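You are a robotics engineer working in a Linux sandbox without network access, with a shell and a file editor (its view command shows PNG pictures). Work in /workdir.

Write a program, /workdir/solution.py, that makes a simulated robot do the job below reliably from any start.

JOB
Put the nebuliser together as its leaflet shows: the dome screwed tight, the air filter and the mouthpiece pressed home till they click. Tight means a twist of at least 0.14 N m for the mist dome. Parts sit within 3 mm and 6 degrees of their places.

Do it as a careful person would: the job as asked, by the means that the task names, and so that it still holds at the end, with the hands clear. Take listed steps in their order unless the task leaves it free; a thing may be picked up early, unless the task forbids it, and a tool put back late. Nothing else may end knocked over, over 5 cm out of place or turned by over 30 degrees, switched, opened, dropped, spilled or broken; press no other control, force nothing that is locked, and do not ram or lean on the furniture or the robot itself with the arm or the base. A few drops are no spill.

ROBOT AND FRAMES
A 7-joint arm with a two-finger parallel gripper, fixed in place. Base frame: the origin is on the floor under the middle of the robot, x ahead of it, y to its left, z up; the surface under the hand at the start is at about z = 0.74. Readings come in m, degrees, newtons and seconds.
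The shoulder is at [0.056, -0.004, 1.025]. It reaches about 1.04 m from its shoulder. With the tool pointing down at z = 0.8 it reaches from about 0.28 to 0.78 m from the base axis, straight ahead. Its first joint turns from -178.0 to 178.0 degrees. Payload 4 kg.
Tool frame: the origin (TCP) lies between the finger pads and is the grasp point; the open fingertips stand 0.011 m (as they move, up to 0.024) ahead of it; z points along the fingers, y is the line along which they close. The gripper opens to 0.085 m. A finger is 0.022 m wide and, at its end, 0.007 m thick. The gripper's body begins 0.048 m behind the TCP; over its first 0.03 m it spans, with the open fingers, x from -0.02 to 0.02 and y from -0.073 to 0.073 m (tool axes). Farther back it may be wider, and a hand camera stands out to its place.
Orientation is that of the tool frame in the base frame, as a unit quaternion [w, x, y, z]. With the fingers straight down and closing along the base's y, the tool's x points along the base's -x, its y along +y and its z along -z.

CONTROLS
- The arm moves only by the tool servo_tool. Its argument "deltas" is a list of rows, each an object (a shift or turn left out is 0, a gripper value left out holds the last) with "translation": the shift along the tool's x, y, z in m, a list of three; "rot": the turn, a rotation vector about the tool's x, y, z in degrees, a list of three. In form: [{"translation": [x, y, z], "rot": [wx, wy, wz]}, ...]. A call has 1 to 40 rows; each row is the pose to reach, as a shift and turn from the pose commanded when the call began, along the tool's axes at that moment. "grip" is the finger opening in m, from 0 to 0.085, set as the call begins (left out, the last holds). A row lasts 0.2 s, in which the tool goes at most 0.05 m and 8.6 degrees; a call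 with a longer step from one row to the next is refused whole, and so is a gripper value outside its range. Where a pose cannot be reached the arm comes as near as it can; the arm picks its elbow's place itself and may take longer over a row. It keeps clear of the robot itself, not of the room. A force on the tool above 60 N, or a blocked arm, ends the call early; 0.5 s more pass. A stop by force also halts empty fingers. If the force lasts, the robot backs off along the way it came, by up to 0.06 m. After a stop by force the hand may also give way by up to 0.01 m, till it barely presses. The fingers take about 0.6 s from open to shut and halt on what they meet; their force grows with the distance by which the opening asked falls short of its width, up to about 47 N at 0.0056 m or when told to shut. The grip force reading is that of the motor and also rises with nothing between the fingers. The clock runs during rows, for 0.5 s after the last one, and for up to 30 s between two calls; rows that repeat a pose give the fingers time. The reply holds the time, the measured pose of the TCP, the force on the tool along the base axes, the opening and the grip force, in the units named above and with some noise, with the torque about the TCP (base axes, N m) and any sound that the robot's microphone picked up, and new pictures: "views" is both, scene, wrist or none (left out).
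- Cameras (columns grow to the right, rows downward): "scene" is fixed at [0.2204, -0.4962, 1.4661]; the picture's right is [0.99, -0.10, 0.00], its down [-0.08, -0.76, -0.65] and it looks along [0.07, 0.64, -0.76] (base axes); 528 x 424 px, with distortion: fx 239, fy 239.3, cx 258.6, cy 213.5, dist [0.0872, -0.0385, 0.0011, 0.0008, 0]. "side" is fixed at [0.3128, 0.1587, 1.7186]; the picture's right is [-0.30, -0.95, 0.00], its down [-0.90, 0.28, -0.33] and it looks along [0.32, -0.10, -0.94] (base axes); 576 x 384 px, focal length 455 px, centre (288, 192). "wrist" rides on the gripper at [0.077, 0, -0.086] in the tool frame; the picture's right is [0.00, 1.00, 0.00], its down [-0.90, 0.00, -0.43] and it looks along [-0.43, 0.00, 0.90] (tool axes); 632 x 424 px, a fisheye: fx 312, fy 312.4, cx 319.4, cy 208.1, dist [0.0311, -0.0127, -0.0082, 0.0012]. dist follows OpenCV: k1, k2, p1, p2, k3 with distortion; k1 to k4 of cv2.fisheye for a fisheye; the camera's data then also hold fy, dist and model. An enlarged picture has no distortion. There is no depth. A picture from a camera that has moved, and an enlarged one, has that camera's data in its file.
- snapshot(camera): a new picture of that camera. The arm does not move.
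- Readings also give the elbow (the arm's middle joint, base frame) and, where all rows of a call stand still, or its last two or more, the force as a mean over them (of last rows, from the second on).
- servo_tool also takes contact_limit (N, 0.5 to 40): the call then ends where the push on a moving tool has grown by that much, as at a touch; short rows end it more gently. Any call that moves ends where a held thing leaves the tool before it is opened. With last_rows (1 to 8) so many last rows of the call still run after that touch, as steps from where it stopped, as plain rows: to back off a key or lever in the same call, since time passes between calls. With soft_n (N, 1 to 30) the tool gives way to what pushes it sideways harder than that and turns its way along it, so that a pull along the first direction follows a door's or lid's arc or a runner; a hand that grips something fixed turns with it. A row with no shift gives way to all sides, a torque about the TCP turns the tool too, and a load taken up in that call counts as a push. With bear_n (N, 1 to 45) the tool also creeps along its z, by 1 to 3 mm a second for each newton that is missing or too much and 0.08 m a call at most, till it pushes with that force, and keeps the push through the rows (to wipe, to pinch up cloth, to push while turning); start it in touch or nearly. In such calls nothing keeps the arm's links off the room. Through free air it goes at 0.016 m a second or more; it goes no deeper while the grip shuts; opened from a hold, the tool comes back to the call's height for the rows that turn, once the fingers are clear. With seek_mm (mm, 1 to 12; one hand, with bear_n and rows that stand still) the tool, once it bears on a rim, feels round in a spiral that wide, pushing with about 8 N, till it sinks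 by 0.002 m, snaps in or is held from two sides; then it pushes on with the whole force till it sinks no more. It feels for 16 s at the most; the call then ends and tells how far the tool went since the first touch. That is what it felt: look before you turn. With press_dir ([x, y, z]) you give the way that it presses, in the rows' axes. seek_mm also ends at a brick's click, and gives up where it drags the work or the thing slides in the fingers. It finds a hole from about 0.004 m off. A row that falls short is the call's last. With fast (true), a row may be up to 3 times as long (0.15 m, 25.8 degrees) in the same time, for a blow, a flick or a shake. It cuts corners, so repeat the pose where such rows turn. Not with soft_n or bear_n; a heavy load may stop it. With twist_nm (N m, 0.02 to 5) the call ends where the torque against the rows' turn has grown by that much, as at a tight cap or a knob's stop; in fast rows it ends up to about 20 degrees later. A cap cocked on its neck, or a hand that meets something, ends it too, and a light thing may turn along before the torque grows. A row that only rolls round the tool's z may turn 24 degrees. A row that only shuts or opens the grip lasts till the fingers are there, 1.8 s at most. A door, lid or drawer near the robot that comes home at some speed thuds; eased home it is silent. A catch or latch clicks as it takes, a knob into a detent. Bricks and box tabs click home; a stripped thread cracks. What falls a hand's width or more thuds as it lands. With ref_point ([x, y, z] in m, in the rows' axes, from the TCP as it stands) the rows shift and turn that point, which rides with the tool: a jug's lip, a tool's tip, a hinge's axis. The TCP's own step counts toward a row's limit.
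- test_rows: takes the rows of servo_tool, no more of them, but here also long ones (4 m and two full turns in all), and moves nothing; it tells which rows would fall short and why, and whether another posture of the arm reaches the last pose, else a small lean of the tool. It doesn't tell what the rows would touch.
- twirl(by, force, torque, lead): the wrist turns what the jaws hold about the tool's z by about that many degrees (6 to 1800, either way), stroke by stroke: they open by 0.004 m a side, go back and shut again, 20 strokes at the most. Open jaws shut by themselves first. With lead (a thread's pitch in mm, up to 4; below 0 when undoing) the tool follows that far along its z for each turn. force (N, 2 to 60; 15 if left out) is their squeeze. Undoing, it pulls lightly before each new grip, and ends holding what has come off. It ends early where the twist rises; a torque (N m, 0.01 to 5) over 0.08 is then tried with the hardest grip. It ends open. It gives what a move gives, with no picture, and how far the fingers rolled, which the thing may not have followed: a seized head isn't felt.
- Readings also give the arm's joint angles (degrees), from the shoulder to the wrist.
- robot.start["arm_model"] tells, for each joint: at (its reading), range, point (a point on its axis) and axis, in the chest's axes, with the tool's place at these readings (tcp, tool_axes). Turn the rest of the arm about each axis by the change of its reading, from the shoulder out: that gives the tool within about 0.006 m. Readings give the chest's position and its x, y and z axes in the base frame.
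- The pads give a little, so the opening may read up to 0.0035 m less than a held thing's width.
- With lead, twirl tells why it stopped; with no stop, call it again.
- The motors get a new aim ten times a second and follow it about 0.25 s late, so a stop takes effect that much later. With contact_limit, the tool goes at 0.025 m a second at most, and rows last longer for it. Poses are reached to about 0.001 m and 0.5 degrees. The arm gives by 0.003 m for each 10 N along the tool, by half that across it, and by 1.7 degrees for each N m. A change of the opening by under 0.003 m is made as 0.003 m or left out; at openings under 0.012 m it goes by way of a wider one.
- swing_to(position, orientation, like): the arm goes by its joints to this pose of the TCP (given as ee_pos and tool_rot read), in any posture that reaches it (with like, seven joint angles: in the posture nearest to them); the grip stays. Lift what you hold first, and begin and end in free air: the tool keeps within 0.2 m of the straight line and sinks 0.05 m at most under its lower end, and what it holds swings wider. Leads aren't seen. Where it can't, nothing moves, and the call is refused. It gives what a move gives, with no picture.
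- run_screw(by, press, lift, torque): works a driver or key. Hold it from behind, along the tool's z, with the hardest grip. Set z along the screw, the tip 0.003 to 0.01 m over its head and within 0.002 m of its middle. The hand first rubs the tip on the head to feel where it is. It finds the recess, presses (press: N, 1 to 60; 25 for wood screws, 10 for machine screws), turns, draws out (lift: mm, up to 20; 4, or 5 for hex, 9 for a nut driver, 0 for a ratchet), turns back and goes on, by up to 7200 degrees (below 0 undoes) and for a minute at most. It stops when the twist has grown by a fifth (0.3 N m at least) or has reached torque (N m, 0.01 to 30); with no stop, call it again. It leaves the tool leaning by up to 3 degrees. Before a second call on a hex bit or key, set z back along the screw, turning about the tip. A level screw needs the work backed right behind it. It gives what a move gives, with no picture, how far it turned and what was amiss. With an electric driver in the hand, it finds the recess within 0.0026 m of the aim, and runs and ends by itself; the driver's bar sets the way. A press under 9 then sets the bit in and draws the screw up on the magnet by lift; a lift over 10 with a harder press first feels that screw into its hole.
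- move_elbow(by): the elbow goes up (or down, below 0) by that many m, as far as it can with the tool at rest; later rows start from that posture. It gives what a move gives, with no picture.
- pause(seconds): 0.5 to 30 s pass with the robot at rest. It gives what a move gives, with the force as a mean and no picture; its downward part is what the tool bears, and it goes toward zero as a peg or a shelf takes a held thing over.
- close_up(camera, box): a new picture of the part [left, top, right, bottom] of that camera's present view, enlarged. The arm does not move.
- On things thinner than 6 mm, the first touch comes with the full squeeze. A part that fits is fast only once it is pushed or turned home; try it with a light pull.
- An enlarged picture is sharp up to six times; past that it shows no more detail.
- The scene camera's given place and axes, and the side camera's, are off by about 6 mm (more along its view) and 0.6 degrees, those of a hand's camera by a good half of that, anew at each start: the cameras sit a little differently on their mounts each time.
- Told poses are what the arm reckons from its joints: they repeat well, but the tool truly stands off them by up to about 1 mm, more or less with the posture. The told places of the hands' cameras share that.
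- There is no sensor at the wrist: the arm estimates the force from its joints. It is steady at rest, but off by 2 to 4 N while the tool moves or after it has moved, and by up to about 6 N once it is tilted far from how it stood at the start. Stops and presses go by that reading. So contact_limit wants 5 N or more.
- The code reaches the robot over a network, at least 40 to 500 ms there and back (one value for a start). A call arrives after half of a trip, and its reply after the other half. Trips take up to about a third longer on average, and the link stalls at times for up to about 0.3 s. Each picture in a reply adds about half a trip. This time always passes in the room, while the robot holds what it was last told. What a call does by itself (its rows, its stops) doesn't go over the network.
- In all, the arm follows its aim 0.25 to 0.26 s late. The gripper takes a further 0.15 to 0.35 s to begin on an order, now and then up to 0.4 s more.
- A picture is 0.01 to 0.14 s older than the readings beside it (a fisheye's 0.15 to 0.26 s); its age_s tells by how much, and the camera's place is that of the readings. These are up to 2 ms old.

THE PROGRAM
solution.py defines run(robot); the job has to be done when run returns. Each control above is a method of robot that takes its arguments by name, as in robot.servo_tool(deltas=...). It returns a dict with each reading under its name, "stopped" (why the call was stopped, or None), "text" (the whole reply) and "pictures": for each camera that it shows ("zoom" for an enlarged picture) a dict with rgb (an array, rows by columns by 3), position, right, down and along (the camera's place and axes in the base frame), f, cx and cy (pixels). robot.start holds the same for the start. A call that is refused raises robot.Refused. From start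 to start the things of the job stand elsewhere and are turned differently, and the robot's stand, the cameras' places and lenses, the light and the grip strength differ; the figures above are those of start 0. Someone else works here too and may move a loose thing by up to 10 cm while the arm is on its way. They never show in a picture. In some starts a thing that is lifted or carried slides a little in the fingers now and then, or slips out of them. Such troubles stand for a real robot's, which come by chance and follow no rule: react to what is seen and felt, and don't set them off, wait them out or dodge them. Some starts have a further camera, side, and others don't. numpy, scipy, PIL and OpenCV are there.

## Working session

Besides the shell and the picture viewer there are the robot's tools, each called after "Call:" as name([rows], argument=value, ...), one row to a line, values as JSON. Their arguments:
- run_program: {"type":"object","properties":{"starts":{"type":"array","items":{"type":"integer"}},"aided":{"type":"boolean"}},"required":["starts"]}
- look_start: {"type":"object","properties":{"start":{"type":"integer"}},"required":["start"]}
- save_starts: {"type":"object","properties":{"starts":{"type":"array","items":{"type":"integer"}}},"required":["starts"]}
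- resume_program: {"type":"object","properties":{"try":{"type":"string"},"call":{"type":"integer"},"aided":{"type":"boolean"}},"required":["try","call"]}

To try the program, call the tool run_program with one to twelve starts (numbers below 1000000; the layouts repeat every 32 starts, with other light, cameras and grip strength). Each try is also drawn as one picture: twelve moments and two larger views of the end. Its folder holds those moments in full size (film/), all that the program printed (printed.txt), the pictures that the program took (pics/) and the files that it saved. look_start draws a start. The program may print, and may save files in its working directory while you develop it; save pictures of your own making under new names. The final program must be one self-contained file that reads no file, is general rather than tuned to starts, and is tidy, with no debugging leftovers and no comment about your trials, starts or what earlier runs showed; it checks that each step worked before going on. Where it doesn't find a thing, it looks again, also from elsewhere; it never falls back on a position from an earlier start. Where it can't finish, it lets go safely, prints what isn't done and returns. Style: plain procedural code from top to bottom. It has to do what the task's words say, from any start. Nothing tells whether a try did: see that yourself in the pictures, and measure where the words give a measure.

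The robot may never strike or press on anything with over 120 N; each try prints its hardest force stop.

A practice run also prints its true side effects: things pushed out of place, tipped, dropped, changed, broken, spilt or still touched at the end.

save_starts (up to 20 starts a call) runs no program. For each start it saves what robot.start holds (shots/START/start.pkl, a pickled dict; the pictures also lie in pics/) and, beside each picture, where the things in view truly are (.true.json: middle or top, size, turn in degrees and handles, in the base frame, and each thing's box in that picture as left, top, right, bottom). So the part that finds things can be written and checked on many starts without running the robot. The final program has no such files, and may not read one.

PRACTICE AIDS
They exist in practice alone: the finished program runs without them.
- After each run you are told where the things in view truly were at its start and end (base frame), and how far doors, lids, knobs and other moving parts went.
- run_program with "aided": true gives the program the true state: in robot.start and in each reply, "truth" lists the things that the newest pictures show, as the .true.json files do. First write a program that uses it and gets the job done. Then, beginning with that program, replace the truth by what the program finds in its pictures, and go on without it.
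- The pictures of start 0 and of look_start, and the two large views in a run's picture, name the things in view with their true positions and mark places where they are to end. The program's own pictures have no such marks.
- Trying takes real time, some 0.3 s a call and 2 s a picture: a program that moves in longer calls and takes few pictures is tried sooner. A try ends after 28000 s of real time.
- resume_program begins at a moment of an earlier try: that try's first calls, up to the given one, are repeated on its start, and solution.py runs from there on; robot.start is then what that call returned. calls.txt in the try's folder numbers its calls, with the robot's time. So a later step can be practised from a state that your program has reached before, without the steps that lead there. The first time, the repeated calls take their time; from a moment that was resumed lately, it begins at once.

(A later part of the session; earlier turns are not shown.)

```bash
cd /workdir; ls; wc -l src/*; cat build.sh; cat src/a_shapes.py
```

```text
build.sh
devlib.py
exp
mk.sh
pics
runs
shots
solution.py
src
start0
tmp
  216 src/a_shapes.py
  373 src/b_vision.py
  274 src/c_plan.py
  243 src/d_arm.py
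  300 src/e_job.py
   69 src/z_dev.py
 1475 total
#!/bin/bash
cd /workdir; cat src/[a-e]_*.py > solution.py; [ "$1" = dev ] && cat src/z_dev.py >> solution.py; python -m pyflakes solution.py 2>/dev/null; wc -l solution.py
"""Assemble the nebuliser: air filter, medicine cup, mist baffle, mist dome, mouthpiece.

Things are found by fitting their outlines to close-ups of the hand camera. Grasps and
paths are chosen against a height map of all that was found. Poses are 4 x 4 matrices in
the base frame; shapes are written in mm, all else is in m and degrees.
"""
import cv2
import numpy as np
from scipy.spatial.transform import Rotation

MM = 0.001
X, Y, Z = np.eye(3)


# ---------------------------------------------------------------- geometry

def shift(vector):
    pose = np.eye(4)
    pose[:3, 3] = vector
    return pose


def turn(rotation_vector):
    pose = np.eye(4)
    pose[:3, :3] = Rotation.from_rotvec(rotation_vector, degrees=True).as_matrix()
    return pose


def turn_of(pose):
    return Rotation.from_matrix(pose[..., :3, :3]).as_rotvec(degrees=True)


def place(pose, points):
    """The points under a pose, or under each of a stack of poses."""
    if pose.ndim == 2:
        return points @ pose[:3, :3].T + pose[:3, 3]
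    return points @ pose[:, :3, :3].transpose(0, 2, 1) + pose[:, None, :3, 3]


def unit(vectors):
    return vectors / (np.linalg.norm(vectors, axis=-1, keepdims=True) + 1e-12)


def angle(a, b):
    return np.degrees(np.arccos(np.clip((unit(a) * unit(b)).sum(-1), -1, 1)))


def turn_onto(a, b):
    """The smallest turn that takes direction a to direction b."""
    return turn(unit(np.cross(a, b) + 1e-9 * Y) * angle(a, b))


def span(low, high, step):
    return np.linspace(low, high, int(np.ceil(abs(high - low) / step)) + 1)


def grid(*axes):
    return np.stack(np.meshgrid(*axes, indexing="ij"), -1).reshape(-1, len(axes))


inverse = np.linalg.inv


# ---------------------------------------------------------------- shapes

def lathe(profile, colours, rims, frame=np.eye(4)):
    """A turned piece: (radius, height) points, a colour letter for each stretch between
    them, and the points that show as a rim."""
    piece = {"cones": [], "edges": [], "skin": [], "paint": []}
    for (r0, z0), (r1, z1), colour in zip(profile, profile[1:], colours):
        piece["cones"].append((frame, np.array([r0, z0, r1, z1]) * MM))
        count = int(np.hypot(r1 - r0, z1 - z0) / 3) + 1
        for share in (np.arange(count) + 0.5) / count:
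            points = place(frame, ring(r0 + (r1 - r0) * share, z0 + (z1 - z0) * share, 3)[1:] * MM)
            piece["skin"] += list(points)
            piece["paint"] += [colour] * len(points)
    for index in rims:
        points = place(frame, ring(*profile[index], 1.5) * MM)
        piece["edges"] += list(zip(points, points[1:]))
    return piece


def ring(radius, height, step):
    around = span(0, 2 * np.pi, step / max(radius, step))
    return np.c_[radius * np.cos(around), radius * np.sin(around), height + 0 * around]


def lines(corners, step=2):
    """Sharp edges that run from corner to corner."""
    corners = np.array(corners, float)
    edges = []
    for a, b in zip(corners, corners[1:]):
        points = (a + (b - a) * span(0, 1, step / np.linalg.norm(b - a))[:, None]) * MM
        edges += list(zip(points, points[1:]))
    return {"edges": edges}


def rectangle(x0, x1, y0, y1, height):
    return [(x0, y0, height), (x1, y0, height), (x1, y1, height), (x0, y1, height), (x0, y0, height)]


def patch(points, colour):
    return {"skin": list(points * MM), "paint": [colour] * len(points)}


def shape(*pieces, **facts):
    def gather(key):
        return [item for piece in pieces for item in piece.get(key, [])]

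    edges = np.array(gather("edges"))
    skin = np.array(gather("skin")).reshape(-1, 3)
    hull = np.r_[skin, edges[:, 0]]
    return dict(facts, edge=edges.mean(1), tangent=unit(edges[:, 1] - edges[:, 0]), skin=skin, hull=hull,
                paint=np.array(gather("paint")), middle=(hull.min(0) + hull.max(0)) / 2,
                size=np.linalg.norm(np.ptp(hull, axis=0)) / 2,
                frames=np.array([frame for frame, _ in gather("cones")]).reshape(-1, 4, 4),
                cones=np.array([cone for _, cone in gather("cones")]).reshape(-1, 4))


def leaning(polar, heading=0):
    """A direction so many degrees off the z axis."""
    return (turn(Z * heading) @ turn(Y * polar))[:3, 2]


def bend(degrees):
    """The frame on the mouthpiece's centre line so far round its bend."""
    return shift(np.array([0, -13.7, 28.15]) * MM) @ turn(X * degrees) @ shift(Y * 13.7 * MM)


def casing_outline():
    corners = [ring(16, 70, 2.1)[quarter * 12:quarter * 12 + 13] + (79 * x, 49 * y, 0)
               for quarter, (x, y) in enumerate([(1, 1), (-1, 1), (-1, -1), (1, -1)])]
    return np.concatenate(corners + [corners[0][:1]])


def on_board(points):
    """Points of the leaflet's page, which leans back from its foot."""
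    return place(turn(X * 60), np.array(points, float)) + (0, 0, 4)


COLLAR = np.array([-40, 5, 0]) * MM
PORT = np.array([58, 26, 0]) * MM
CASING = np.array([[(-96, -56, 0), (96, 56, 70)], [(-86, -66, 0), (86, 66, 70)]]) * MM
SIDES = [leaning(96), leaning(96, 180)]

SHAPES = {
    "nebuliser": shape(
        lines(casing_outline()), lines(rectangle(27, 77, -47, -17, 70)),
        lathe([(26, 70), (26, 82), (22.3, 82), (22.3, 60)], "---", [1, 2], shift(COLLAR)),
        lathe([(10.5, 70)], "", [0], shift(PORT)),
        patch(grid(span(-84, 84, 3), span(-63, 63, 3), [70]), "-"),
        patch(grid(span(-93, 93, 3), span(-54, 54, 3), [70]), "-"),
        patch(casing_outline() * (1, 1, 0), "-"),
        rests=[Z], round=False),
    "leaflet": shape(
        lines(on_board(rectangle(-210, 210, 0, 297, 0)), 6),
        patch(on_board(grid(span(-210, 210, 3), span(0, 297, 4), [0])), "-"),
        patch(grid(span(-210, 210, 3), span(150, 200, 3), [262]), "-"), patch(np.zeros((1, 3)), "-"),
        rests=[Z], round=False),
    "peg": shape(
        lines(rectangle(-35, 35, -35, 35, 12)),
        lathe([(8.4, 12), (8.4, 23), (7.9, 23.7), (0, 24)], "ooo", [0, 2]),
        patch(grid(span(-34, 34, 3), span(-34, 34, 3), [12]), "o"), patch(np.zeros((1, 3)), "-"),
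        rests=[Z], round=False),
    "air filter": shape(
        lathe([(0, 0), (9.6, 0), (9.6, 14), (13.6, 14), (13.6, 26.5), (13.1, 27.6), (0, 28)],
              "--bbbb", [1, 3, 5]),
        rests=[Z, -Z, X], round=True),
    "medicine cup": shape(
        lathe([(0, 0), (14.8, 0), (20.6, 26), (25, 26), (25, 28), (21, 28), (21, 40), (18.3, 40),
               (12.5, 2), (0, 2)], "-ggggggg-", [1, 3, 4, 6, 7]),
        rests=[Z, -Z, leaning(68.6)], round=True),
    "mist baffle": shape(
        lathe([(0, 0), (16, 0), (18.6, 7), (22, 7), (22, 9), (15, 9), (11, 9), (6.4, 9), (6.4, 26.8),
               (5.8, 27.9), (0, 28.3)], "yyyyy-yyyy", [1, 3, 4, 5, 6, 9]),
        rests=[Z, leaning(130)], round=True),
    "mist dome": shape(
        lathe([(26.2, 16), (26.2, 0), (29.4, 0), (29.4, 16), (29, 16), (29, 51.5), (26.2, 51.5), (13.5, 65),
               (9.6, 65), (9.6, 80.5), (8.4, 82), (0, 82)], "bbb--------", [1, 2, 3, 5, 6, 7, 8, 10]),
        rests=[Z, X], round=True),
    "mouthpiece": shape(
        lathe([(0, 17), (9.7, 17), (9.7, 0), (12.9, 0), (12.9, 20), (11.5, 20), (11.5, 29.5)],
              "--wwww", [2, 3, 4]),
        *[lathe([(11.5, -2.6), (11.5, 2.6)], "w", [], bend(degrees)) for degrees in (11.75, 23.5, 35.25)],
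        lathe([(11.5, -1.4), (11.5, 21), (12.6, 21), (12.6, 24.4), (8.5, 24.4), (8.5, 8), (0, 8)],
              "wwww--", [2, 3, 4], bend(47)),
        rests=[Z] + SIDES, round=False,
        leans=[leaning(polar, side + roll) for side in (0, 180)
               for polar, roll in ((65, 0), (125, 0), (100, 35), (100, -35), (125, 50), (125, -50))]),
}


def fingertips(opening):
    """How far the fingertips stand ahead of the TCP."""
    return np.sqrt(0.05715 ** 2 - (opening / 2 - 0.006) ** 2) - 0.03367


def finger_boxes(opening):
    """Both fingers as boxes (lower and upper corner) in the tool frame."""
    boxes = np.array([[(-11, 0, -37.5), (11, 8, 0)], [(-13, 6, -30), (13, 15, -18)],
                      [(-14, 6, -40), (14, 23, -30)], [(-20, 1, -58), (20, 31, -40)]]) * MM
    boxes = boxes + (0, opening / 2, fingertips(opening))
    return np.r_[boxes, np.sort(boxes * (1, -1, 1), axis=1)]


def pad_edges(opening):
    """The edges of the finger pads that the hand camera sees."""
    pieces = []
    for side in (1, -1):
        edges = [[(11, 1.53, -36), (11, 1.53, -6)], [(11, 6.57, -36), (11, 6.57, -6)],
                 [(11, 1.8, -37.36), (11, 6.3, -37.36)], [(9.57, 0.5, -1.43), (9.57, 6, -1.43)],
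                 [(-11, 0, -36), (-11, 0, -6)], [(-10, 0, -37.36), (10, 0, -37.36)]]
        for edge in edges:
            corners = np.add(edge, (0, opening / 2 / MM, fingertips(opening) / MM))
            pieces.append(lines(corners * (1, side, 1), 1))
    return shape(*pieces)
```

```bash
cd /workdir; cat src/b_vision.py
```

```text
# ---------------------------------------------------------------- vision

MOUNT = shift((0.077, 0, -0.0857)) @ turn(Y * -25.5) @ turn(Z * 90)
HUES = {"b": (-0.48, 0.39), "g": (-0.45, -0.23), "y": (0.26, -0.85), "o": (0.24, -0.31), "w": (0, 0.01)}

TABLE = 0.74

world = {}


def make_view(picture, tool_place, opening):
    """A close-up with its edge slopes and the pose of the tool when it was taken."""
    told = np.c_[picture["right"], picture["down"], picture["along"]]
    tool = shift(tool_place)
    tool[:3, :3] = Rotation.from_matrix(told @ MOUNT[:3, :3].T).as_matrix()
    return softened({"light": np.log(picture["rgb"].astype(np.float32) + 8), "tool": tool, "opening": opening,
                     "f": picture["f"], "centre": np.array([picture["cx"], picture["cy"]])}, 1)


def softened(view, blur):
    light = cv2.GaussianBlur(view["light"], (0, 0), blur)
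    return dict(view, light=light, du=cv2.Sobel(light, -1, 1, 0, scale=blur / 8),
                dv=cv2.Sobel(light, -1, 0, 1, scale=blur / 8))


def camera(view):
    return view["tool"] @ world["mount"]


def project(view, points):
    seen = place(inverse(camera(view)), points)
    return seen[:, :2] / np.maximum(seen[:, 2:], 1e-3) * view["f"] + view["centre"]


def disc(size):
    return cv2.getStructuringElement(cv2.MORPH_ELLIPSE, (size, size))


def sample(image, pixels):
    pixels = pixels.astype(np.float32)
    return cv2.remap(image, pixels[..., 0], pixels[..., 1], cv2.INTER_LINEAR)


def hidden(thing, points, eye):
    """Which points of a shape the shape itself hides from the eye (in its own frame)."""
    frames = inverse(thing["frames"])
    x, y, z = place(frames, points).T
    dx, dy, dz = (unit(eye - points) @ frames[:, :3, :3].transpose(0, 2, 1)).T
    r0, z0, r1, z1 = thing["cones"].T
    flare = (r1 - r0) / (z1 - z0 + 1e-6)
    radius, growth = r0 + flare * (z - z0), flare * dz
    a, b, c = dx * dx + dy * dy - growth ** 2, x * dx + y * dy - radius * growth, x * x + y * y - radius ** 2
    root = np.sqrt(np.maximum(b * b - a * c, 0))
    covered = np.zeros(len(points), bool)
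    for distance in ((root - b) / a, (-root - b) / a):
        share = (z + distance * dz - z0) / (z1 - z0 + 1e-6)
        covered |= ((root > 0) & (distance > 1.5 * MM) & (share > 0) & (share < 1)).any(1)
    return covered


def behind(boxes, frame, points, eye):
    """Which points these boxes, given in a frame, hide from the eye."""
    start = place(inverse(frame), points)[:, None, None]
    passes = np.sort((boxes - start) / (place(inverse(frame), eye) - start + 1e-9), axis=2)
    return (np.maximum(passes[:, :, 0].max(2), 0) < passes[:, :, 1].min(2)).any(1)


def in_sight(view, thing, points):
    """Which points of a thing are in the picture and not behind a finger or another thing."""
    pixels = project(view, points)
    shown = (pixels > 2).all(1) & (pixels < np.array(view["light"].shape[1::-1]) - 3).all(1)
    if "shape" in view:
        return shown
    eye = camera(view)[:3, 3]
    shown &= ~behind(finger_boxes(view["opening"] + 2 * MM), view["tool"], points, eye)
    for name, pose in world["poses"].items():
        other = SHAPES[name]
        if other is thing or name == "leaflet" or not (np.abs(points - pose[:3, 3]) < 0.2).all(1).any():
            continue
        if name == "nebuliser":
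            shown &= ~behind(CASING, pose, points, eye)
        shown &= ~hidden(other, place(inverse(pose), points), place(inverse(pose), eye))
    return shown


def outline(thing, pose, eye):
    """Points and directions of the rims and silhouettes that show from the eye."""
    eye = place(inverse(pose), eye)
    points, tangents = [thing["edge"]], [thing["tangent"]]
    for frame, (r0, z0, r1, z1) in zip(thing["frames"], thing["cones"]):
        if z1 - z0 < MM:
            continue
        x, y, z = place(inverse(frame), eye)
        grazing = (r0 + (r1 - r0) * (z - z0) / (z1 - z0)) / np.hypot(x, y)
        if abs(grazing) < 1:
            count = int((z1 - z0) / 1.5 / MM) + 1
            for around in np.arctan2(y, x) + np.arccos(grazing) * np.array([1, -1]):
                a, b = place(frame, np.array([r0, r1])[:, None] * (np.cos(around), np.sin(around), 0)
                             + np.outer([z0, z1], Z))
                points.append(a + np.outer((np.arange(count) + 0.5) / count, b - a))
                tangents.append(np.tile(unit(b - a), (count, 1)))
    points, tangents = np.concatenate(points), np.concatenate(tangents)
    shown = ~hidden(thing, points, eye)
    return place(pose, points[shown]), tangents[shown] @ pose[:3, :3].T


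def painted(thing, pose, eye):
    """Some points of known colour that show from the eye, and their colour letters."""
    chosen = np.flatnonzero(thing["paint"] != "-")
    chosen = chosen[::len(chosen) // 100 + 1]
    chosen = chosen[~hidden(thing, thing["skin"][chosen], place(inverse(pose), eye))]
    return place(pose, thing["skin"][chosen]), thing["paint"][chosen]


def likeness(light, colour):
    """From 0 to 1, how near pixels are to a colour, with the table taken as grey."""
    light = light - world["grey"]
    hue = light[..., [0, 2]] - light[..., 1:2]
    wanted = np.array(HUES[colour], np.float32)
    depth = np.clip(hue @ wanted / (wanted @ wanted), 0.75, 2)
    miss = ((hue - depth[..., None] * wanted) ** 2).sum(-1)
    return np.exp(-miss / 0.04) * np.clip((light.max(-1) + 1.3) / 0.5, 0, 1)


def edge_strength(view, pixels, normals):
    """The picture's slope across each normal, where it runs that way, at rows of pixels."""
    du, dv = sample(view["du"], pixels), sample(view["dv"], pixels)
    nu, nv = normals[:, :1, None], normals[:, 1:, None]
    across = np.linalg.norm(du * nu + dv * nv, axis=2)
    return across, across > 2.5 * np.linalg.norm(du * nv - dv * nu, axis=2)


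def nearest_edges(view, points, tangents, reach):
    """For outline points: the direction that moves each across its edge in the picture,
    how far that way the best edge lies, and how clear that edge is."""
    lens = camera(view)
    pixels = project(view, points)
    normals = unit(project(view, points + 0.1 * MM * tangents) - pixels)[:, ::-1] * (1, -1)
    pixel = np.median(place(inverse(lens), points)[:, 2]) / view["f"]
    reach = max(reach / pixel, 1.5)
    steps = np.arange(-int(reach) - 1, int(reach) + 1.1, 0.5)
    slope, aligned = edge_strength(view, pixels[:, None] + normals[:, None] * steps[:, None], normals)
    before, here, after = slope[:, :-2], slope[:, 1:-1], slope[:, 2:]
    clear = (here >= before) & (here > after) & aligned[:, 1:-1] & (here > 0.008)
    clear = clear * here / (here + 0.02)
    best = np.arange(len(points)), (clear * np.exp(-(steps[1:-1] / reach) ** 2)).argmax(1)
    fine = 0.25 * (before - after) / np.minimum(before - 2 * here + after, -1e-9)
    ways = np.c_[normals, -(normals * (pixels - view["centre"])).sum(1) / view["f"]] @ lens[:3, :3].T
    return ways, (steps[1:-1][best[1]] + np.clip(fine[best], -0.5, 0.5)) * pixel, clear[best]


def votes_for(view, thing, pose, moves):
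    """How well the outline lies on the picture's edges after each of these shifts."""
    points, tangents = (values[::3] for values in outline(thing, pose, camera(view)[:3, 3]))
    normals = unit(project(view, points + 0.1 * MM * tangents) - project(view, points))[:, ::-1] * (1, -1)
    pixels = project(view, (points[:, None] + moves).reshape(-1, 3)).reshape(len(points), -1, 2)
    slope, aligned = edge_strength(view, pixels, normals)
    return (aligned * slope / (slope + 0.02)).mean(0)


def slide(view, thing, pose, reach):
    """The pose moved level to where its outline lies best."""
    steps = np.linspace(-reach, reach, 31)
    moves = grid(steps, steps, [0])
    votes = votes_for(view, thing, pose, moves).reshape(31, 31)
    return shift(moves[cv2.GaussianBlur(votes, (0, 0), 1).argmax()]) @ pose


def fit(views, thing, pose, slack, reach=3 * MM, floor=None, axes=np.eye(3), prior=None):
    """Fit a shape's pose to views. slack says how far it may shift (mm) and turn (degrees)
    from the prior along the axes; with floor its lowest point stays at that height."""
    prior = pose if prior is None else prior
    stiffness = np.kron(np.eye(2), axes.T) / np.r_[np.multiply(slack[:3], MM), np.radians(slack[3:])][:, None]
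    for reach in np.geomspace(reach, 0.5 * MM, 6):
        pivot = place(pose, thing["middle"])
        rows, gaps, weights = [np.zeros((0, 6))], [[]], [[]]
        for view in views:
            points, tangents = outline(view.get("shape", thing), pose, camera(view)[:3, 3])
            shown = in_sight(view, thing, points)
            if shown.any():
                ways, gap, clear = nearest_edges(view, points[shown], tangents[shown], reach)
                rows.append(np.c_[ways, np.cross(points[shown] - pivot, ways)])
                gaps.append(gap)
                weights.append(clear)
        rows, gaps, weights = map(np.concatenate, (rows, gaps, weights))
        ties = stiffness
        strain = stiffness @ np.r_[place(prior, thing["middle"]) - pivot,
                                   np.radians(turn_of(prior @ inverse(pose)))]
        if floor is not None:
            hull = place(pose, thing["hull"])
            foot = hull[hull[:, 2] < hull[:, 2].min() + 0.5 * MM].mean(0)
            ties = np.r_[ties, [np.r_[Z, np.cross(foot - pivot, Z)] / (0.2 * MM)]]
            strain = np.r_[strain, (floor - hull[:, 2].min()) / (0.2 * MM)]
        step = np.zeros(6)
        for softness in (1, 0.5, 0.3, 0.3):
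            trust = weights / (1 + ((gaps - rows @ step) / (softness * reach)) ** 2) / (0.6 * MM) ** 2
            step = np.linalg.solve((rows.T * trust) @ rows + ties.T @ ties,
                                   (rows.T * trust) @ gaps + ties.T @ strain)
        pose = shift(pivot + step[:3]) @ turn(np.degrees(step[3:])) @ shift(-pivot) @ pose
    return pose


def agreement(view, thing, pose):
    """From 0 to 1, how well a view shows the shape in this pose, in outline and in colour."""
    eye = camera(view)[:3, 3]
    points, tangents = outline(thing, pose, eye)
    shown = in_sight(view, thing, points)
    if shown.sum() < 20:
        return 0.0
    _, _, clear = nearest_edges(view, points[shown], tangents[shown], 0.4 * MM)
    score = np.minimum(clear * 2, 1).sum() / max(shown.sum(), 0.5 * len(points))
    points, colours = painted(thing, pose, eye)
    shown = in_sight(view, thing, points)
    if shown.any():
        light = sample(view["light"], project(view, points[shown])[None])[0]
        alike = np.concatenate([likeness(light[colours[shown] == colour], colour) for colour in set(colours)])
        score *= min((alike.sum() + 3) / (len(alike) + 3) / 0.6, 1)
    return float(score)


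def resting(thing, up, heading, spot, floor):
    """The pose with the shape's direction up pointing upward and its middle over the spot."""
    pose = turn(Z * heading) @ turn_onto(up, Z)
    middle = place(pose, thing["middle"])
    return shift((*(spot[:2] - middle[:2]), floor - place(pose, thing["hull"])[:, 2].min())) @ pose


def settle(views, thing, pose, floor, reach=3 * MM):
    """Fit a thing that rests at this height."""
    standing = abs(pose[2, 2]) > 0.9999
    lean = 1e-4 if standing else 4 if thing["round"] else 15
    return fit(views, thing, pose, (20, 20, 20, lean, lean, 30), reach, floor)


def plan_view(view, centre, count, cell, height):
    """The view as it falls on a level square of count x count cells, and where it does."""
    steps = (np.arange(count) - count // 2) * cell
    points = grid(centre[0] + steps, centre[1] + steps, [height])
    pixels = project(view, points).reshape(count, count, 2)
    blur = 0.4 * np.linalg.norm(pixels[count // 2 + 1, count // 2] - pixels[count // 2, count // 2])
    light = sample(cv2.GaussianBlur(view["light"], (0, 0), max(blur, 0.1)), pixels)
    return light, pixels


def uncovered(view, names):
    """A mask of the pixels that neither the fingers nor these things cover."""
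    mask = np.zeros(view["light"].shape[:2], np.uint8)
    mask[4:-4, 4:-4] = 1
    solids = [place(view["tool"], grid(*box.T)) for box in finger_boxes(view["opening"])]
    for name in names:
        points = place(world["poses"][name], SHAPES[name]["hull"][::7])
        solids.append(np.r_[points, points * (1, 1, 0) + Z * TABLE])
    for points in solids:
        cv2.fillConvexPoly(mask, cv2.convexHull(project(view, points).clip(-9999, 9999).astype(np.int32)), 0)
    return mask


def best_first(scored):
    return sorted(scored, key=lambda item: -item[0])


def guesses(view, name, ups, centre, radius, floor, covered):
    """Rough poses of a thing that rests within radius of centre with one of these sides up."""
    thing = SHAPES[name]
    cell = max(2 * MM, thing["size"] / 40)
    margin = int(1.6 * thing["size"] / cell) + 2
    count = 2 * int(radius / cell) + 1
    height = floor + thing["middle"][2]
    light, pixels = plan_view(view, centre, 2 * (count + 2 * margin) - 1, cell / 2, height)
    free = sample(uncovered(view, covered).astype(np.float32), pixels)
    dx, dy = (cv2.Sobel(light, -1, *order, scale=1 / 8) for order in ((0, 1), (1, 0)))
    maps = {}
    for sector in range(8):
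        c, s = np.cos(sector * np.pi / 8), np.sin(sector * np.pi / 8)
        slope = np.maximum(np.linalg.norm(dy * c - dx * s, axis=2) - 2 * np.linalg.norm(dx * c + dy * s, axis=2), 0)
        maps[sector] = cv2.dilate((free * slope / (slope + 0.03)).astype(np.float32), np.ones((3, 3)))
    clutter = cv2.blur(np.mean(list(maps.values()), 0), (5, 5))
    maps = {sector: strength - clutter for sector, strength in maps.items()}
    maps.update({colour: 0.5 * free * likeness(light, colour) for colour in set(thing["paint"]) - {"-"}})
    if "w" in maps:
        maps["w"] *= np.minimum(cv2.morphologyEx(light.mean(2), cv2.MORPH_TOPHAT, disc(31)) / 0.15, 1)
    maps = {key: cv2.blur(value.astype(np.float32), (3, 3))[::2, ::2].copy() for key, value in maps.items()}

    eye = camera(view)[:3, 3]

    def flatten(points):
        flat = eye[:2] + (points[:, :2] - eye[:2]) * (eye[2] - height) / (eye[2] - points[:, 2:])
        return (flat - centre[:2]) / cell

    peaks = []
    for up in ups:
        step = 360 if thing["round"] and abs(up[2]) > 0.99 else min(15, int(0.7 / thing["size"]))
        tried = []
        for heading in range(0, 360, step):
            pose = resting(thing, up, heading, centre, floor)
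            points, tangents = (values[::2] for values in outline(thing, pose, eye))
            along = flatten(points + MM * tangents) - flatten(points)
            sectors = np.round(np.arctan2(along[:, 1], along[:, 0]) * 8 / np.pi).astype(int) % 8
            votes = np.zeros((count, count), np.float32)
            for points, keys in ((points, sectors), painted(thing, pose, eye)):
                cells = np.round(flatten(points)).astype(int).clip(-margin, margin) + margin
                for (i, j), key in zip(cells, keys):
                    votes += maps[key][i:i + count, j:j + count] / np.float32(len(keys))
            offset = (np.array(np.unravel_index(votes.argmax(), votes.shape)) - count // 2) * cell
            tried.append((votes.max(), shift((*offset, 0)) @ pose))
        peaks += best_first(tried)[:3]
    return [slide(view, thing, pose, 3 * cell) for _, pose in best_first(peaks)[:14]]


def aligned_on(view, thing, pose):
    """The view, shifted by the little that the arm may be off, to show a thing at this pose."""
    seen = fit([view], thing, pose, (0.4, 0.4, 0.4, 1e-4, 1e-4, 1e-4), 2.5 * MM)
    return dict(view, tool=pose @ inverse(seen) @ view["tool"])


def score(views, name, pose):
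    thing = SHAPES[name]
    return np.mean([agreement(aligned_on(view, thing, pose) if len(views) > 1 else view, thing, pose)
                    for view in views])


def search(views, name, centre, radius, floor, thorough=True):
    """Look for a thing resting within radius of centre. Gives (score, pose), best first."""
    thing = SHAPES[name]
    ups = thing["rests"] + (thing.get("leans", []) if thorough else [])
    covered = [other for other in ("leaflet", "nebuliser") if other in world["poses"] and other != name]
    found = []
    for view in views:
        for pose in guesses(view, name, ups, centre, radius, floor, covered if floor == TABLE else []):
            pose = settle(views, thing, pose, floor, 4 * MM)
            found.append((score(views, name, pose), pose))
    found = best_first(found)
    poses = [settle(views, thing, pose, floor) for _, pose in found[:3]]
    return best_first(found + [(score(views, name, pose), pose) for pose in poses])


def search_leaflet(view):
    """The leaflet stands at the back of the table and faces the robot. Gives (score, pose)."""
    leaflet = SHAPES["leaflet"]
    soft = softened(view, 3)
    moves = grid(span(0.55, 1.0, 0.006), span(-0.25, 0.25, 0.006), [TABLE])
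    peaks = []
    for heading in span(-120, -60, 2.5):
        pose = shift((0.8, 0, 0)) @ turn(Z * heading)
        votes = votes_for(soft, leaflet, shift(Z * TABLE) @ pose, moves - (0.8, 0, TABLE))
        peaks.append((votes.max(), shift(moves[votes.argmax()]) @ turn(Z * heading)))
    pose = settle([view], leaflet, max(peaks, key=lambda peak: peak[0])[1], TABLE, 8 * MM)
    return max(peak[0] for peak in peaks), pose


def plain_table(views):
    """A map of the cells in which some view shows bare table."""
    points = grid(*[corner + (np.arange(count) + 0.5) * CELL for corner, count in zip(MAP_CORNER, MAP_SIZE)],
                  [TABLE])
    plain = np.zeros(MAP_SIZE, bool)
    for view in views:
        soft = softened(view, 2)
        smooth = np.hypot(soft["du"], soft["dv"]).max(2) < 0.03
        bare = smooth & (likeness(soft["light"], "w") > 0.4) & (uncovered(view, []) > 0)
        plain |= sample(bare.astype(np.float32), project(view, points).reshape(*MAP_SIZE, 2)) > 0.9
    return plain


def calibrate(views):
    """Find where the hand camera truly sits, from close-ups of the finger pads."""
    world["mount"] = MOUNT
    views = [dict(view, tool=np.eye(4), shape=pad_edges(view["opening"])) for view in views]
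    moves = grid(span(-7, 7, 0.5), span(-7, 7, 0.5), span(-12, 12, 1)) @ MOUNT[:3, :3].T * MM
    votes = sum(votes_for(view, view["shape"], np.eye(4), moves) for view in views)
    error = fit(views, views[0]["shape"], shift(moves[votes.argmax()]), (9, 9, 9, 0.25, 0.25, 0.25), MM)
    world["mount"] = inverse(error) @ MOUNT
```

```bash
cd /workdir; cat src/c_plan.py
```

```text
# ---------------------------------------------------------------- planning

SHOULDER = np.array([0.057, 0, 1.025])
DOWN = np.diag([1.0, -1, -1, 1])
CELL = 2 * MM
MAP_CORNER = np.array([0.1, -0.8])
MAP_SIZE = (500, 750)
GAPS = (8 * MM, 4 * MM)


def end_to_end(degrees):
    """The hold across both ends of the mouthpiece, closing along this tangent of its bend."""
    frame = bend(degrees) @ turn(Y * 90) @ turn(Z * 90)
    hull = place(inverse(frame), SHAPES["mouthpiece"]["hull"])
    ends = hull[[hull[:, 1].argmin(), hull[:, 1].argmax()]]
    return frame @ shift(ends.mean(0)), -5, 5, np.ptp(ends[:, 1]) / MM, 180, 4 + abs(degrees - 23.5) / 10


# Where the pads may close: a frame, the stretch of its z axis and the width there (mm),
# the step of the turns round that axis, and a cost.
HOLDS = {
    "air filter": [(np.eye(4), 14, 27, 27.2, 15, 0)],
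    "medicine cup": [(np.eye(4), 28, 40, 42, 15, 0)],
    "mist baffle": [(np.eye(4), 9, 27, 12.8, 15, 0), (np.eye(4), 7, 9, 44, 15, 3)],
    "mist dome": [(np.eye(4), 0, 51, 58.6, 15, 0), (np.eye(4), 65, 81, 19.2, 15, 2)],
    "mouthpiece": [(np.eye(4), 0, 20, 25.8, 15, 0), (bend(47), 0, 24, 24.6, 15, 0.5),
                   *[end_to_end(23.5 + degrees) for degrees in (-14, -7, 0, 7, 14)]],
}


def solid(boxes, step):
    """Points on the faces of boxes."""
    faces = []
    for low, high in boxes:
        points = grid(*[span(a, b, step) for a, b in zip(low, high)])
        faces.append(points[(np.isclose(points, low) | np.isclose(points, high)).any(1)])
    return np.concatenate(faces)


BODY = np.concatenate([solid([[(-20, -70, -90), (20, 70, -48)], [(56, -21, -107), (98, 21, -65)],
                              [(30, -46, -175), (72, 46, -135)]], 14),
                       *[ring(41 if z > -135 else 47, z, 15) for z in span(-64, -360, 16)]]) * MM


def fingers(width, gap):
    """Points on the fingers as they close by gap a side onto a width."""
    boxes = finger_boxes(width)
    boxes[:4, 1, 1] += gap
    boxes[4:, 0, 1] -= gap
    return np.r_[solid(boxes[[0, 4]], 5.5 * MM), solid(np.delete(boxes, [0, 4], 0), 9 * MM)]


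def cells(points):
    index = ((points[..., :2] - MAP_CORNER) / CELL).astype(int)
    return index[..., 0].clip(0, MAP_SIZE[0] - 1), index[..., 1].clip(0, MAP_SIZE[1] - 1)


def map_heights(without=None):
    """Height maps of all known things, grown by margins (mm). Beyond the surveyed part of
    the table everything counts as tall."""
    heights = np.full(MAP_SIZE, TABLE + 0.27, np.float32)
    (x0, x1), (y0, y1) = cells(np.array([(0, -0.7), (1.04, 0.52)]))
    heights[x0:x1, y0:y1] = TABLE
    for name, pose in world["poses"].items():
        if name != without:
            points = place(pose, SHAPES[name]["hull"])
            np.maximum.at(heights, cells(points), points[:, 2])
    world["heights"] = {margin: cv2.dilate(heights, disc(margin + 1)) for margin in (2, 6, 12, 26)}


def clearance(tools, points, margin):
    """For each tool pose, the least height of its points over the map."""
    lowest = [np.zeros(0)]
    for start in range(0, len(tools), 200):
        placed = place(tools[start:start + 200], points)
        lowest.append((placed[..., 2] - world["heights"][margin][cells(placed)]).min(1))
    return np.concatenate(lowest)


def tightness(tools, width, back):
    """For open fingers going in to each pose from so far back: 0 with room to spare,
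    1 with little room, 2 with none."""
    levels = np.full(len(tools), 2)
    chosen = np.arange(len(tools))
    for level, finger_margin, body_margin in ((1, 2, 6), (0, 6, 12)):
        for points, margin, over in ((fingers(width, GAPS[level]), finger_margin, 1.5 * MM),
                                     (BODY, body_margin, body_margin * MM)):
            for share in (0, 0.5, 1):
                chosen = chosen[clearance(tools[chosen], points - Z * share * back, margin) > over]
        levels[chosen] = level
    return levels


def arm_at(tools):
    """Wrist and elbow for tool poses, with the elbow as high as it goes."""
    wrist = tools[..., :3, 3] - 0.3095 * tools[..., :3, 2]
    reach = wrist - SHOULDER
    length = np.linalg.norm(reach, axis=-1, keepdims=True)
    cosine = np.clip((0.3143 ** 2 + length ** 2 - 0.4208 ** 2) / (2 * 0.3143 * length), -1, 1)
    under = np.cross(unit(np.cross(Z, reach)), unit(reach))
    return wrist, wrist - 0.3143 * (unit(reach) * cosine + under * np.sqrt(1 - cosine ** 2))


def awkwardness(tools):
    """How near the arm comes to the ends of its joints; 10 and more is too near, or too low."""
    wrist, elbow = arm_at(tools)
    length, side = np.linalg.norm(wrist - SHOULDER, axis=-1), unit(np.cross(Z, wrist - SHOULDER))
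    hinge, bent = np.cross(wrist - elbow, tools[..., :3, 2]), angle(wrist - elbow, tools[..., :3, 2])
    strains = np.array([(length - 0.62) / 0.105, (0.36 - length) / 0.11, (bent - 85) / 27, (35 - bent) / 25,
                        (angle(hinge, side) - 60) / 70, (angle(hinge, -tools[..., :3, 1]) - 40) / 120,
                        (28 - angle(elbow - SHOULDER, Z)) / 29])
    forearm = np.array([wrist + share * (elbow - wrist) + aside * side
                        for share in (0.2, 0.35, 0.5) for aside in (-0.04, 0, 0.04)])
    low = (forearm[..., 2] < world["heights"][26][cells(forearm)] + 0.06).any(0)
    return (np.maximum(strains, 0) ** 2).sum(0) + 10 * (strains > 1).sum(0) + 10 * low


def tilt_of(tools):
    return angle(tools[..., :3, 2], -Z)


def load_of(name, grasp):
    return place(inverse(grasp), SHAPES[name]["hull"][::5])


def way_back(name, grasp, width):
    """How far back from a grasp the fingertips are clear of the whole part."""
    return max(fingertips(width) - load_of(name, grasp)[:, 2].min() + 20 * MM, 45 * MM)


def raised(tools, opening, load=np.zeros((0, 3))):
    """The tool poses, lifted so that hand and load pass well over everything."""
    tools = np.array(tools)
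    points = np.r_[BODY, solid(finger_boxes(opening), 20 * MM), load]
    tools[:, 2, 3] += np.maximum(22 * MM - clearance(tools, points, 26), 0)
    return tools


def route(start, end, opening, load=np.zeros((0, 3))):
    """Tool poses from start to end: straight up, over all that stands between, straight down."""
    ends = []
    for tool in (start, end):
        lean = turn_onto(-Z, tool[:3, 2])
        ends.append(np.r_[tool[:3, 3], turn_of(lean), turn_of(inverse(lean) @ tool @ DOWN)[2]])
    options = []
    for winding in (-360, 0, 360):
        change = ends[1] - ends[0] + np.eye(7)[6] * winding
        steps = max(np.linalg.norm(change[:3]) / 0.025, np.linalg.norm(change[3:]) / 6, 1)
        tools = np.array([shift(between[:3]) @ turn(between[3:6]) @ turn(Z * between[6]) @ DOWN
                          for between in ends[0] + np.outer(span(0, 1, 1 / steps), change)])
        options.append((-awkwardness(tools).max() - steps / 20, tools))
    tools = raised(best_first(options)[0][1], opening, load)
    heights = tools[:, 2, 3]
    tools[:, 2, 3] = np.minimum(np.maximum.accumulate(heights), np.maximum.accumulate(heights[::-1])[::-1])
    return np.array([start, tools[0], *tools, tools[-1], end])


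def grasps(name, pose, aim, hold):
    """The ways of taking a part by one hold that suit both its pose and the aim, as (cost, grasp)."""
    frame, low, high, width, spin_step, hold_cost = hold
    tip = fingertips(width * MM)
    corners = np.concatenate([grid(*box.T) for box in finger_boxes(width * MM + 2 * GAPS[0])])
    corners += Z * (tip - corners[:, 2].max())
    spots = grid(span(-20, 20, 2), [0], span(-36, 16, 1.5)) * MM + Z * tip
    stretch = np.outer(span(low, high, 1) - (low + high) / 2, Z) * MM
    middle = frame @ shift(Z * MM * (low + high) / 2)
    found = []
    for spin, lean in grid(range(0, 360, spin_step), range(-180, 180, 5)):
        centred = middle @ turn(Z * spin) @ turn(Y * lean) @ DOWN
        ends = np.array([pose, aim["poses"][0]]) @ centred
        tilts = tilt_of(ends)
        if tilts[0] > 70 or tilts[1] > aim["steepest"] or abs(ends[0, 2, 1]) > 0.5:
            continue
        line = place(DOWN @ turn(Y * -lean), stretch) + spots[:, None] - Z * tip
        on_pad = (np.abs(line[..., 0]) < 9.6 * MM) & (np.abs(line[..., 2] + 18.5 * MM) < 17 * MM)
        cover = on_pad.sum(1) / min(len(stretch), 22)
        off_centre = (line[..., 0] * on_pad).sum(1) / np.maximum(on_pad.sum(1), 1) / (8 * MM)
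        costs = (hold_cost + 3 * np.maximum(1 - cover, 0) + off_centre ** 2 + ((tilts / 55) ** 2).sum()
                 + 8 * ends[0, 2, 1] ** 2 + ((spots[:, 2] - tip + 14 * MM) / (40 * MM)) ** 2)
        hull = place(inverse(centred), SHAPES[name]["hull"][::2])
        fits = (cover > 0.35) & (hull[:, 2].min() + spots[:, 2] > -44 * MM)
        for end, floor in zip(ends, (TABLE, aim["floor"])):
            fits &= place(end, corners)[:, 2].min() - spots @ end[2, :3] > floor + 2 * MM
        chosen = np.flatnonzero(fits)
        x, _, z = (hull[np.abs(hull[:, 1]) > (width / 2 + 0.4) * MM, None] + spots[chosen]).T
        struck = (np.abs(x) < 13 * MM) & (z < tip + 1.5 * MM) | (np.abs(x) < 22 * MM) & (z < tip - 38 * MM)
        chosen = chosen[~struck.any(1)]
        chosen = chosen[np.argsort(costs[chosen])]
        _, firsts = np.unique(spots[chosen] // (4 * MM), axis=0, return_index=True)
        found += [(costs[index], centred @ shift(-spots[index])) for index in chosen[np.sort(firsts)[:5]]]
    return sorted(found, key=lambda option: option[0])[:1200]


def placings(name, aim, options, width):
    """For (cost, grasp) options, the best pairs with the aim's poses, as (cost, grasp, pose, gap)."""
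    tools = aim["poses"] @ np.array([grasp for _, grasp in options])[:, None]
    strain = awkwardness(tools) + awkwardness(shift(Z * 0.05) @ tools)
    costs = np.array([cost for cost, _ in options])[:, None] + aim["costs"] + strain / 2
    order = np.argsort(costs, axis=None)
    order = order[strain.flat[order] < 10][:2000]
    back = max(way_back(name, grasp, width) for _, grasp in options)
    found = []
    for start in range(0, len(order), 200):
        rows, columns = np.unravel_index(order[start:start + 200], costs.shape)
        for row, column, level in zip(rows, columns, tightness(tools[rows, columns], width, back)):
            if level < 2:
                found.append((costs[row, column] + level, options[row][1], aim["poses"][column], GAPS[level]))
        if len(found) > 100:
            break
    return sorted(found, key=lambda item: item[0])


def moves(name, pose, aim):
    """Ways to bring a part from its pose to the aim, best first, as (cost, grasp, width, end pose)."""
    found = []
    for hold in HOLDS[name]:
        width = hold[3] * MM
        options = grasps(name, pose, aim, hold)
        if not options:
            continue
        tools = pose @ np.array([grasp for _, grasp in options])
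        back = max(way_back(name, grasp, width) for _, grasp in options)
        strain = awkwardness(tools) + awkwardness(tools @ shift(-Z * back))
        levels = np.full(len(tools), 2)
        levels[strain < 10] = tightness(tools[strain < 10], width, back)
        options = [(cost + effort / 2 + 1.5 * level, grasp)
                   for (cost, grasp), effort, level in zip(options, strain, levels) if level < 2]
        if options:
            options = sorted(options, key=lambda option: option[0])[:150]
            found += [(cost, grasp, width, end) for cost, grasp, end, _ in placings(name, aim, options, width)]
    return sorted(found, key=lambda item: item[0])


def table_aim(name, up):
    """The aim of putting a part on a bare place of the table with this side up."""
    thing = SHAPES[name]
    bare = (world["plain"] & (world["heights"][2] < TABLE + MM)).astype(np.uint8)
    room = cv2.distanceTransform(bare, cv2.DIST_L2, 5) * CELL
    spots = grid(span(0.35, 0.75, 0.01), span(-0.4, 0.4, 0.01))
    needed = np.linalg.norm(place(resting(thing, up, 0, Z, TABLE), thing["hull"])[:, :2], axis=1).max() + 0.012
    spots = spots[(room[cells(spots)] > needed) & (np.abs(np.linalg.norm(spots, axis=1) - 0.58) < 0.13)]
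    poses, costs = [], []
    for _ in range(8):
        if len(spots):
            spot = spots[room[cells(spots)].argmax()]
            for heading in range(0, 360, 15):
                pose = resting(thing, up, heading, spot, TABLE)
                # A part that lies across the arm's reach is the easiest to stand up later.
                radial = abs(pose[:2, 2] @ unit(spot))
                poses.append(pose)
                costs.append(max(needed + 0.05 - room[cells(spot)], 0) * 40 + 8 * radial ** 2)
            spots = spots[np.linalg.norm(spots - spot, axis=1) > 0.06]
    return {"poses": np.array(poses), "costs": np.array(costs), "floor": TABLE, "steepest": 75, "home": False}


def viewpoints(spot, taken):
    """Tool poses from which to look closely at a spot, best first, apart from the views taken."""
    sight = leaning(-13)
    tools, sights, costs = [], [], []
    for heading, lean, roll, distance in grid(range(0, 360, 45), (0, 15, 30, 45), (-70, 0, 70), (0.24, 0.32)):
        tool = (turn_onto(X, spot * (1, 1, 0)) @ turn(Z * heading) @ turn(Y * lean)
                @ turn(Z * (roll - heading)) @ DOWN)
        sights.append(tool[:3, :3] @ sight)
        tools.append(shift(spot - place(tool, MOUNT[:3, 3] + distance * sight)) @ tool)
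        costs.append(distance * 10 + (angle(sights[-1], -Z) / 30) ** 2 + abs(roll) / 200)
    tools, sights = np.array(tools), np.array(sights)
    rays = spot - sights[:, None] * span(0.04, 0.2, 0.01)[:, None]
    costs += awkwardness(tools) + 3 * (rays[..., 2] < world["heights"][12][cells(rays)]).any(1)
    costs += 20 * (raised(tools, 0.085)[:, 2, 3] > tools[:, 2, 3])
    for view in taken:
        costs += np.maximum(30 - angle(sights, spot - camera(view)[:3, 3]), 0) / 4
    return tools[np.argsort(costs)[:12]]
```

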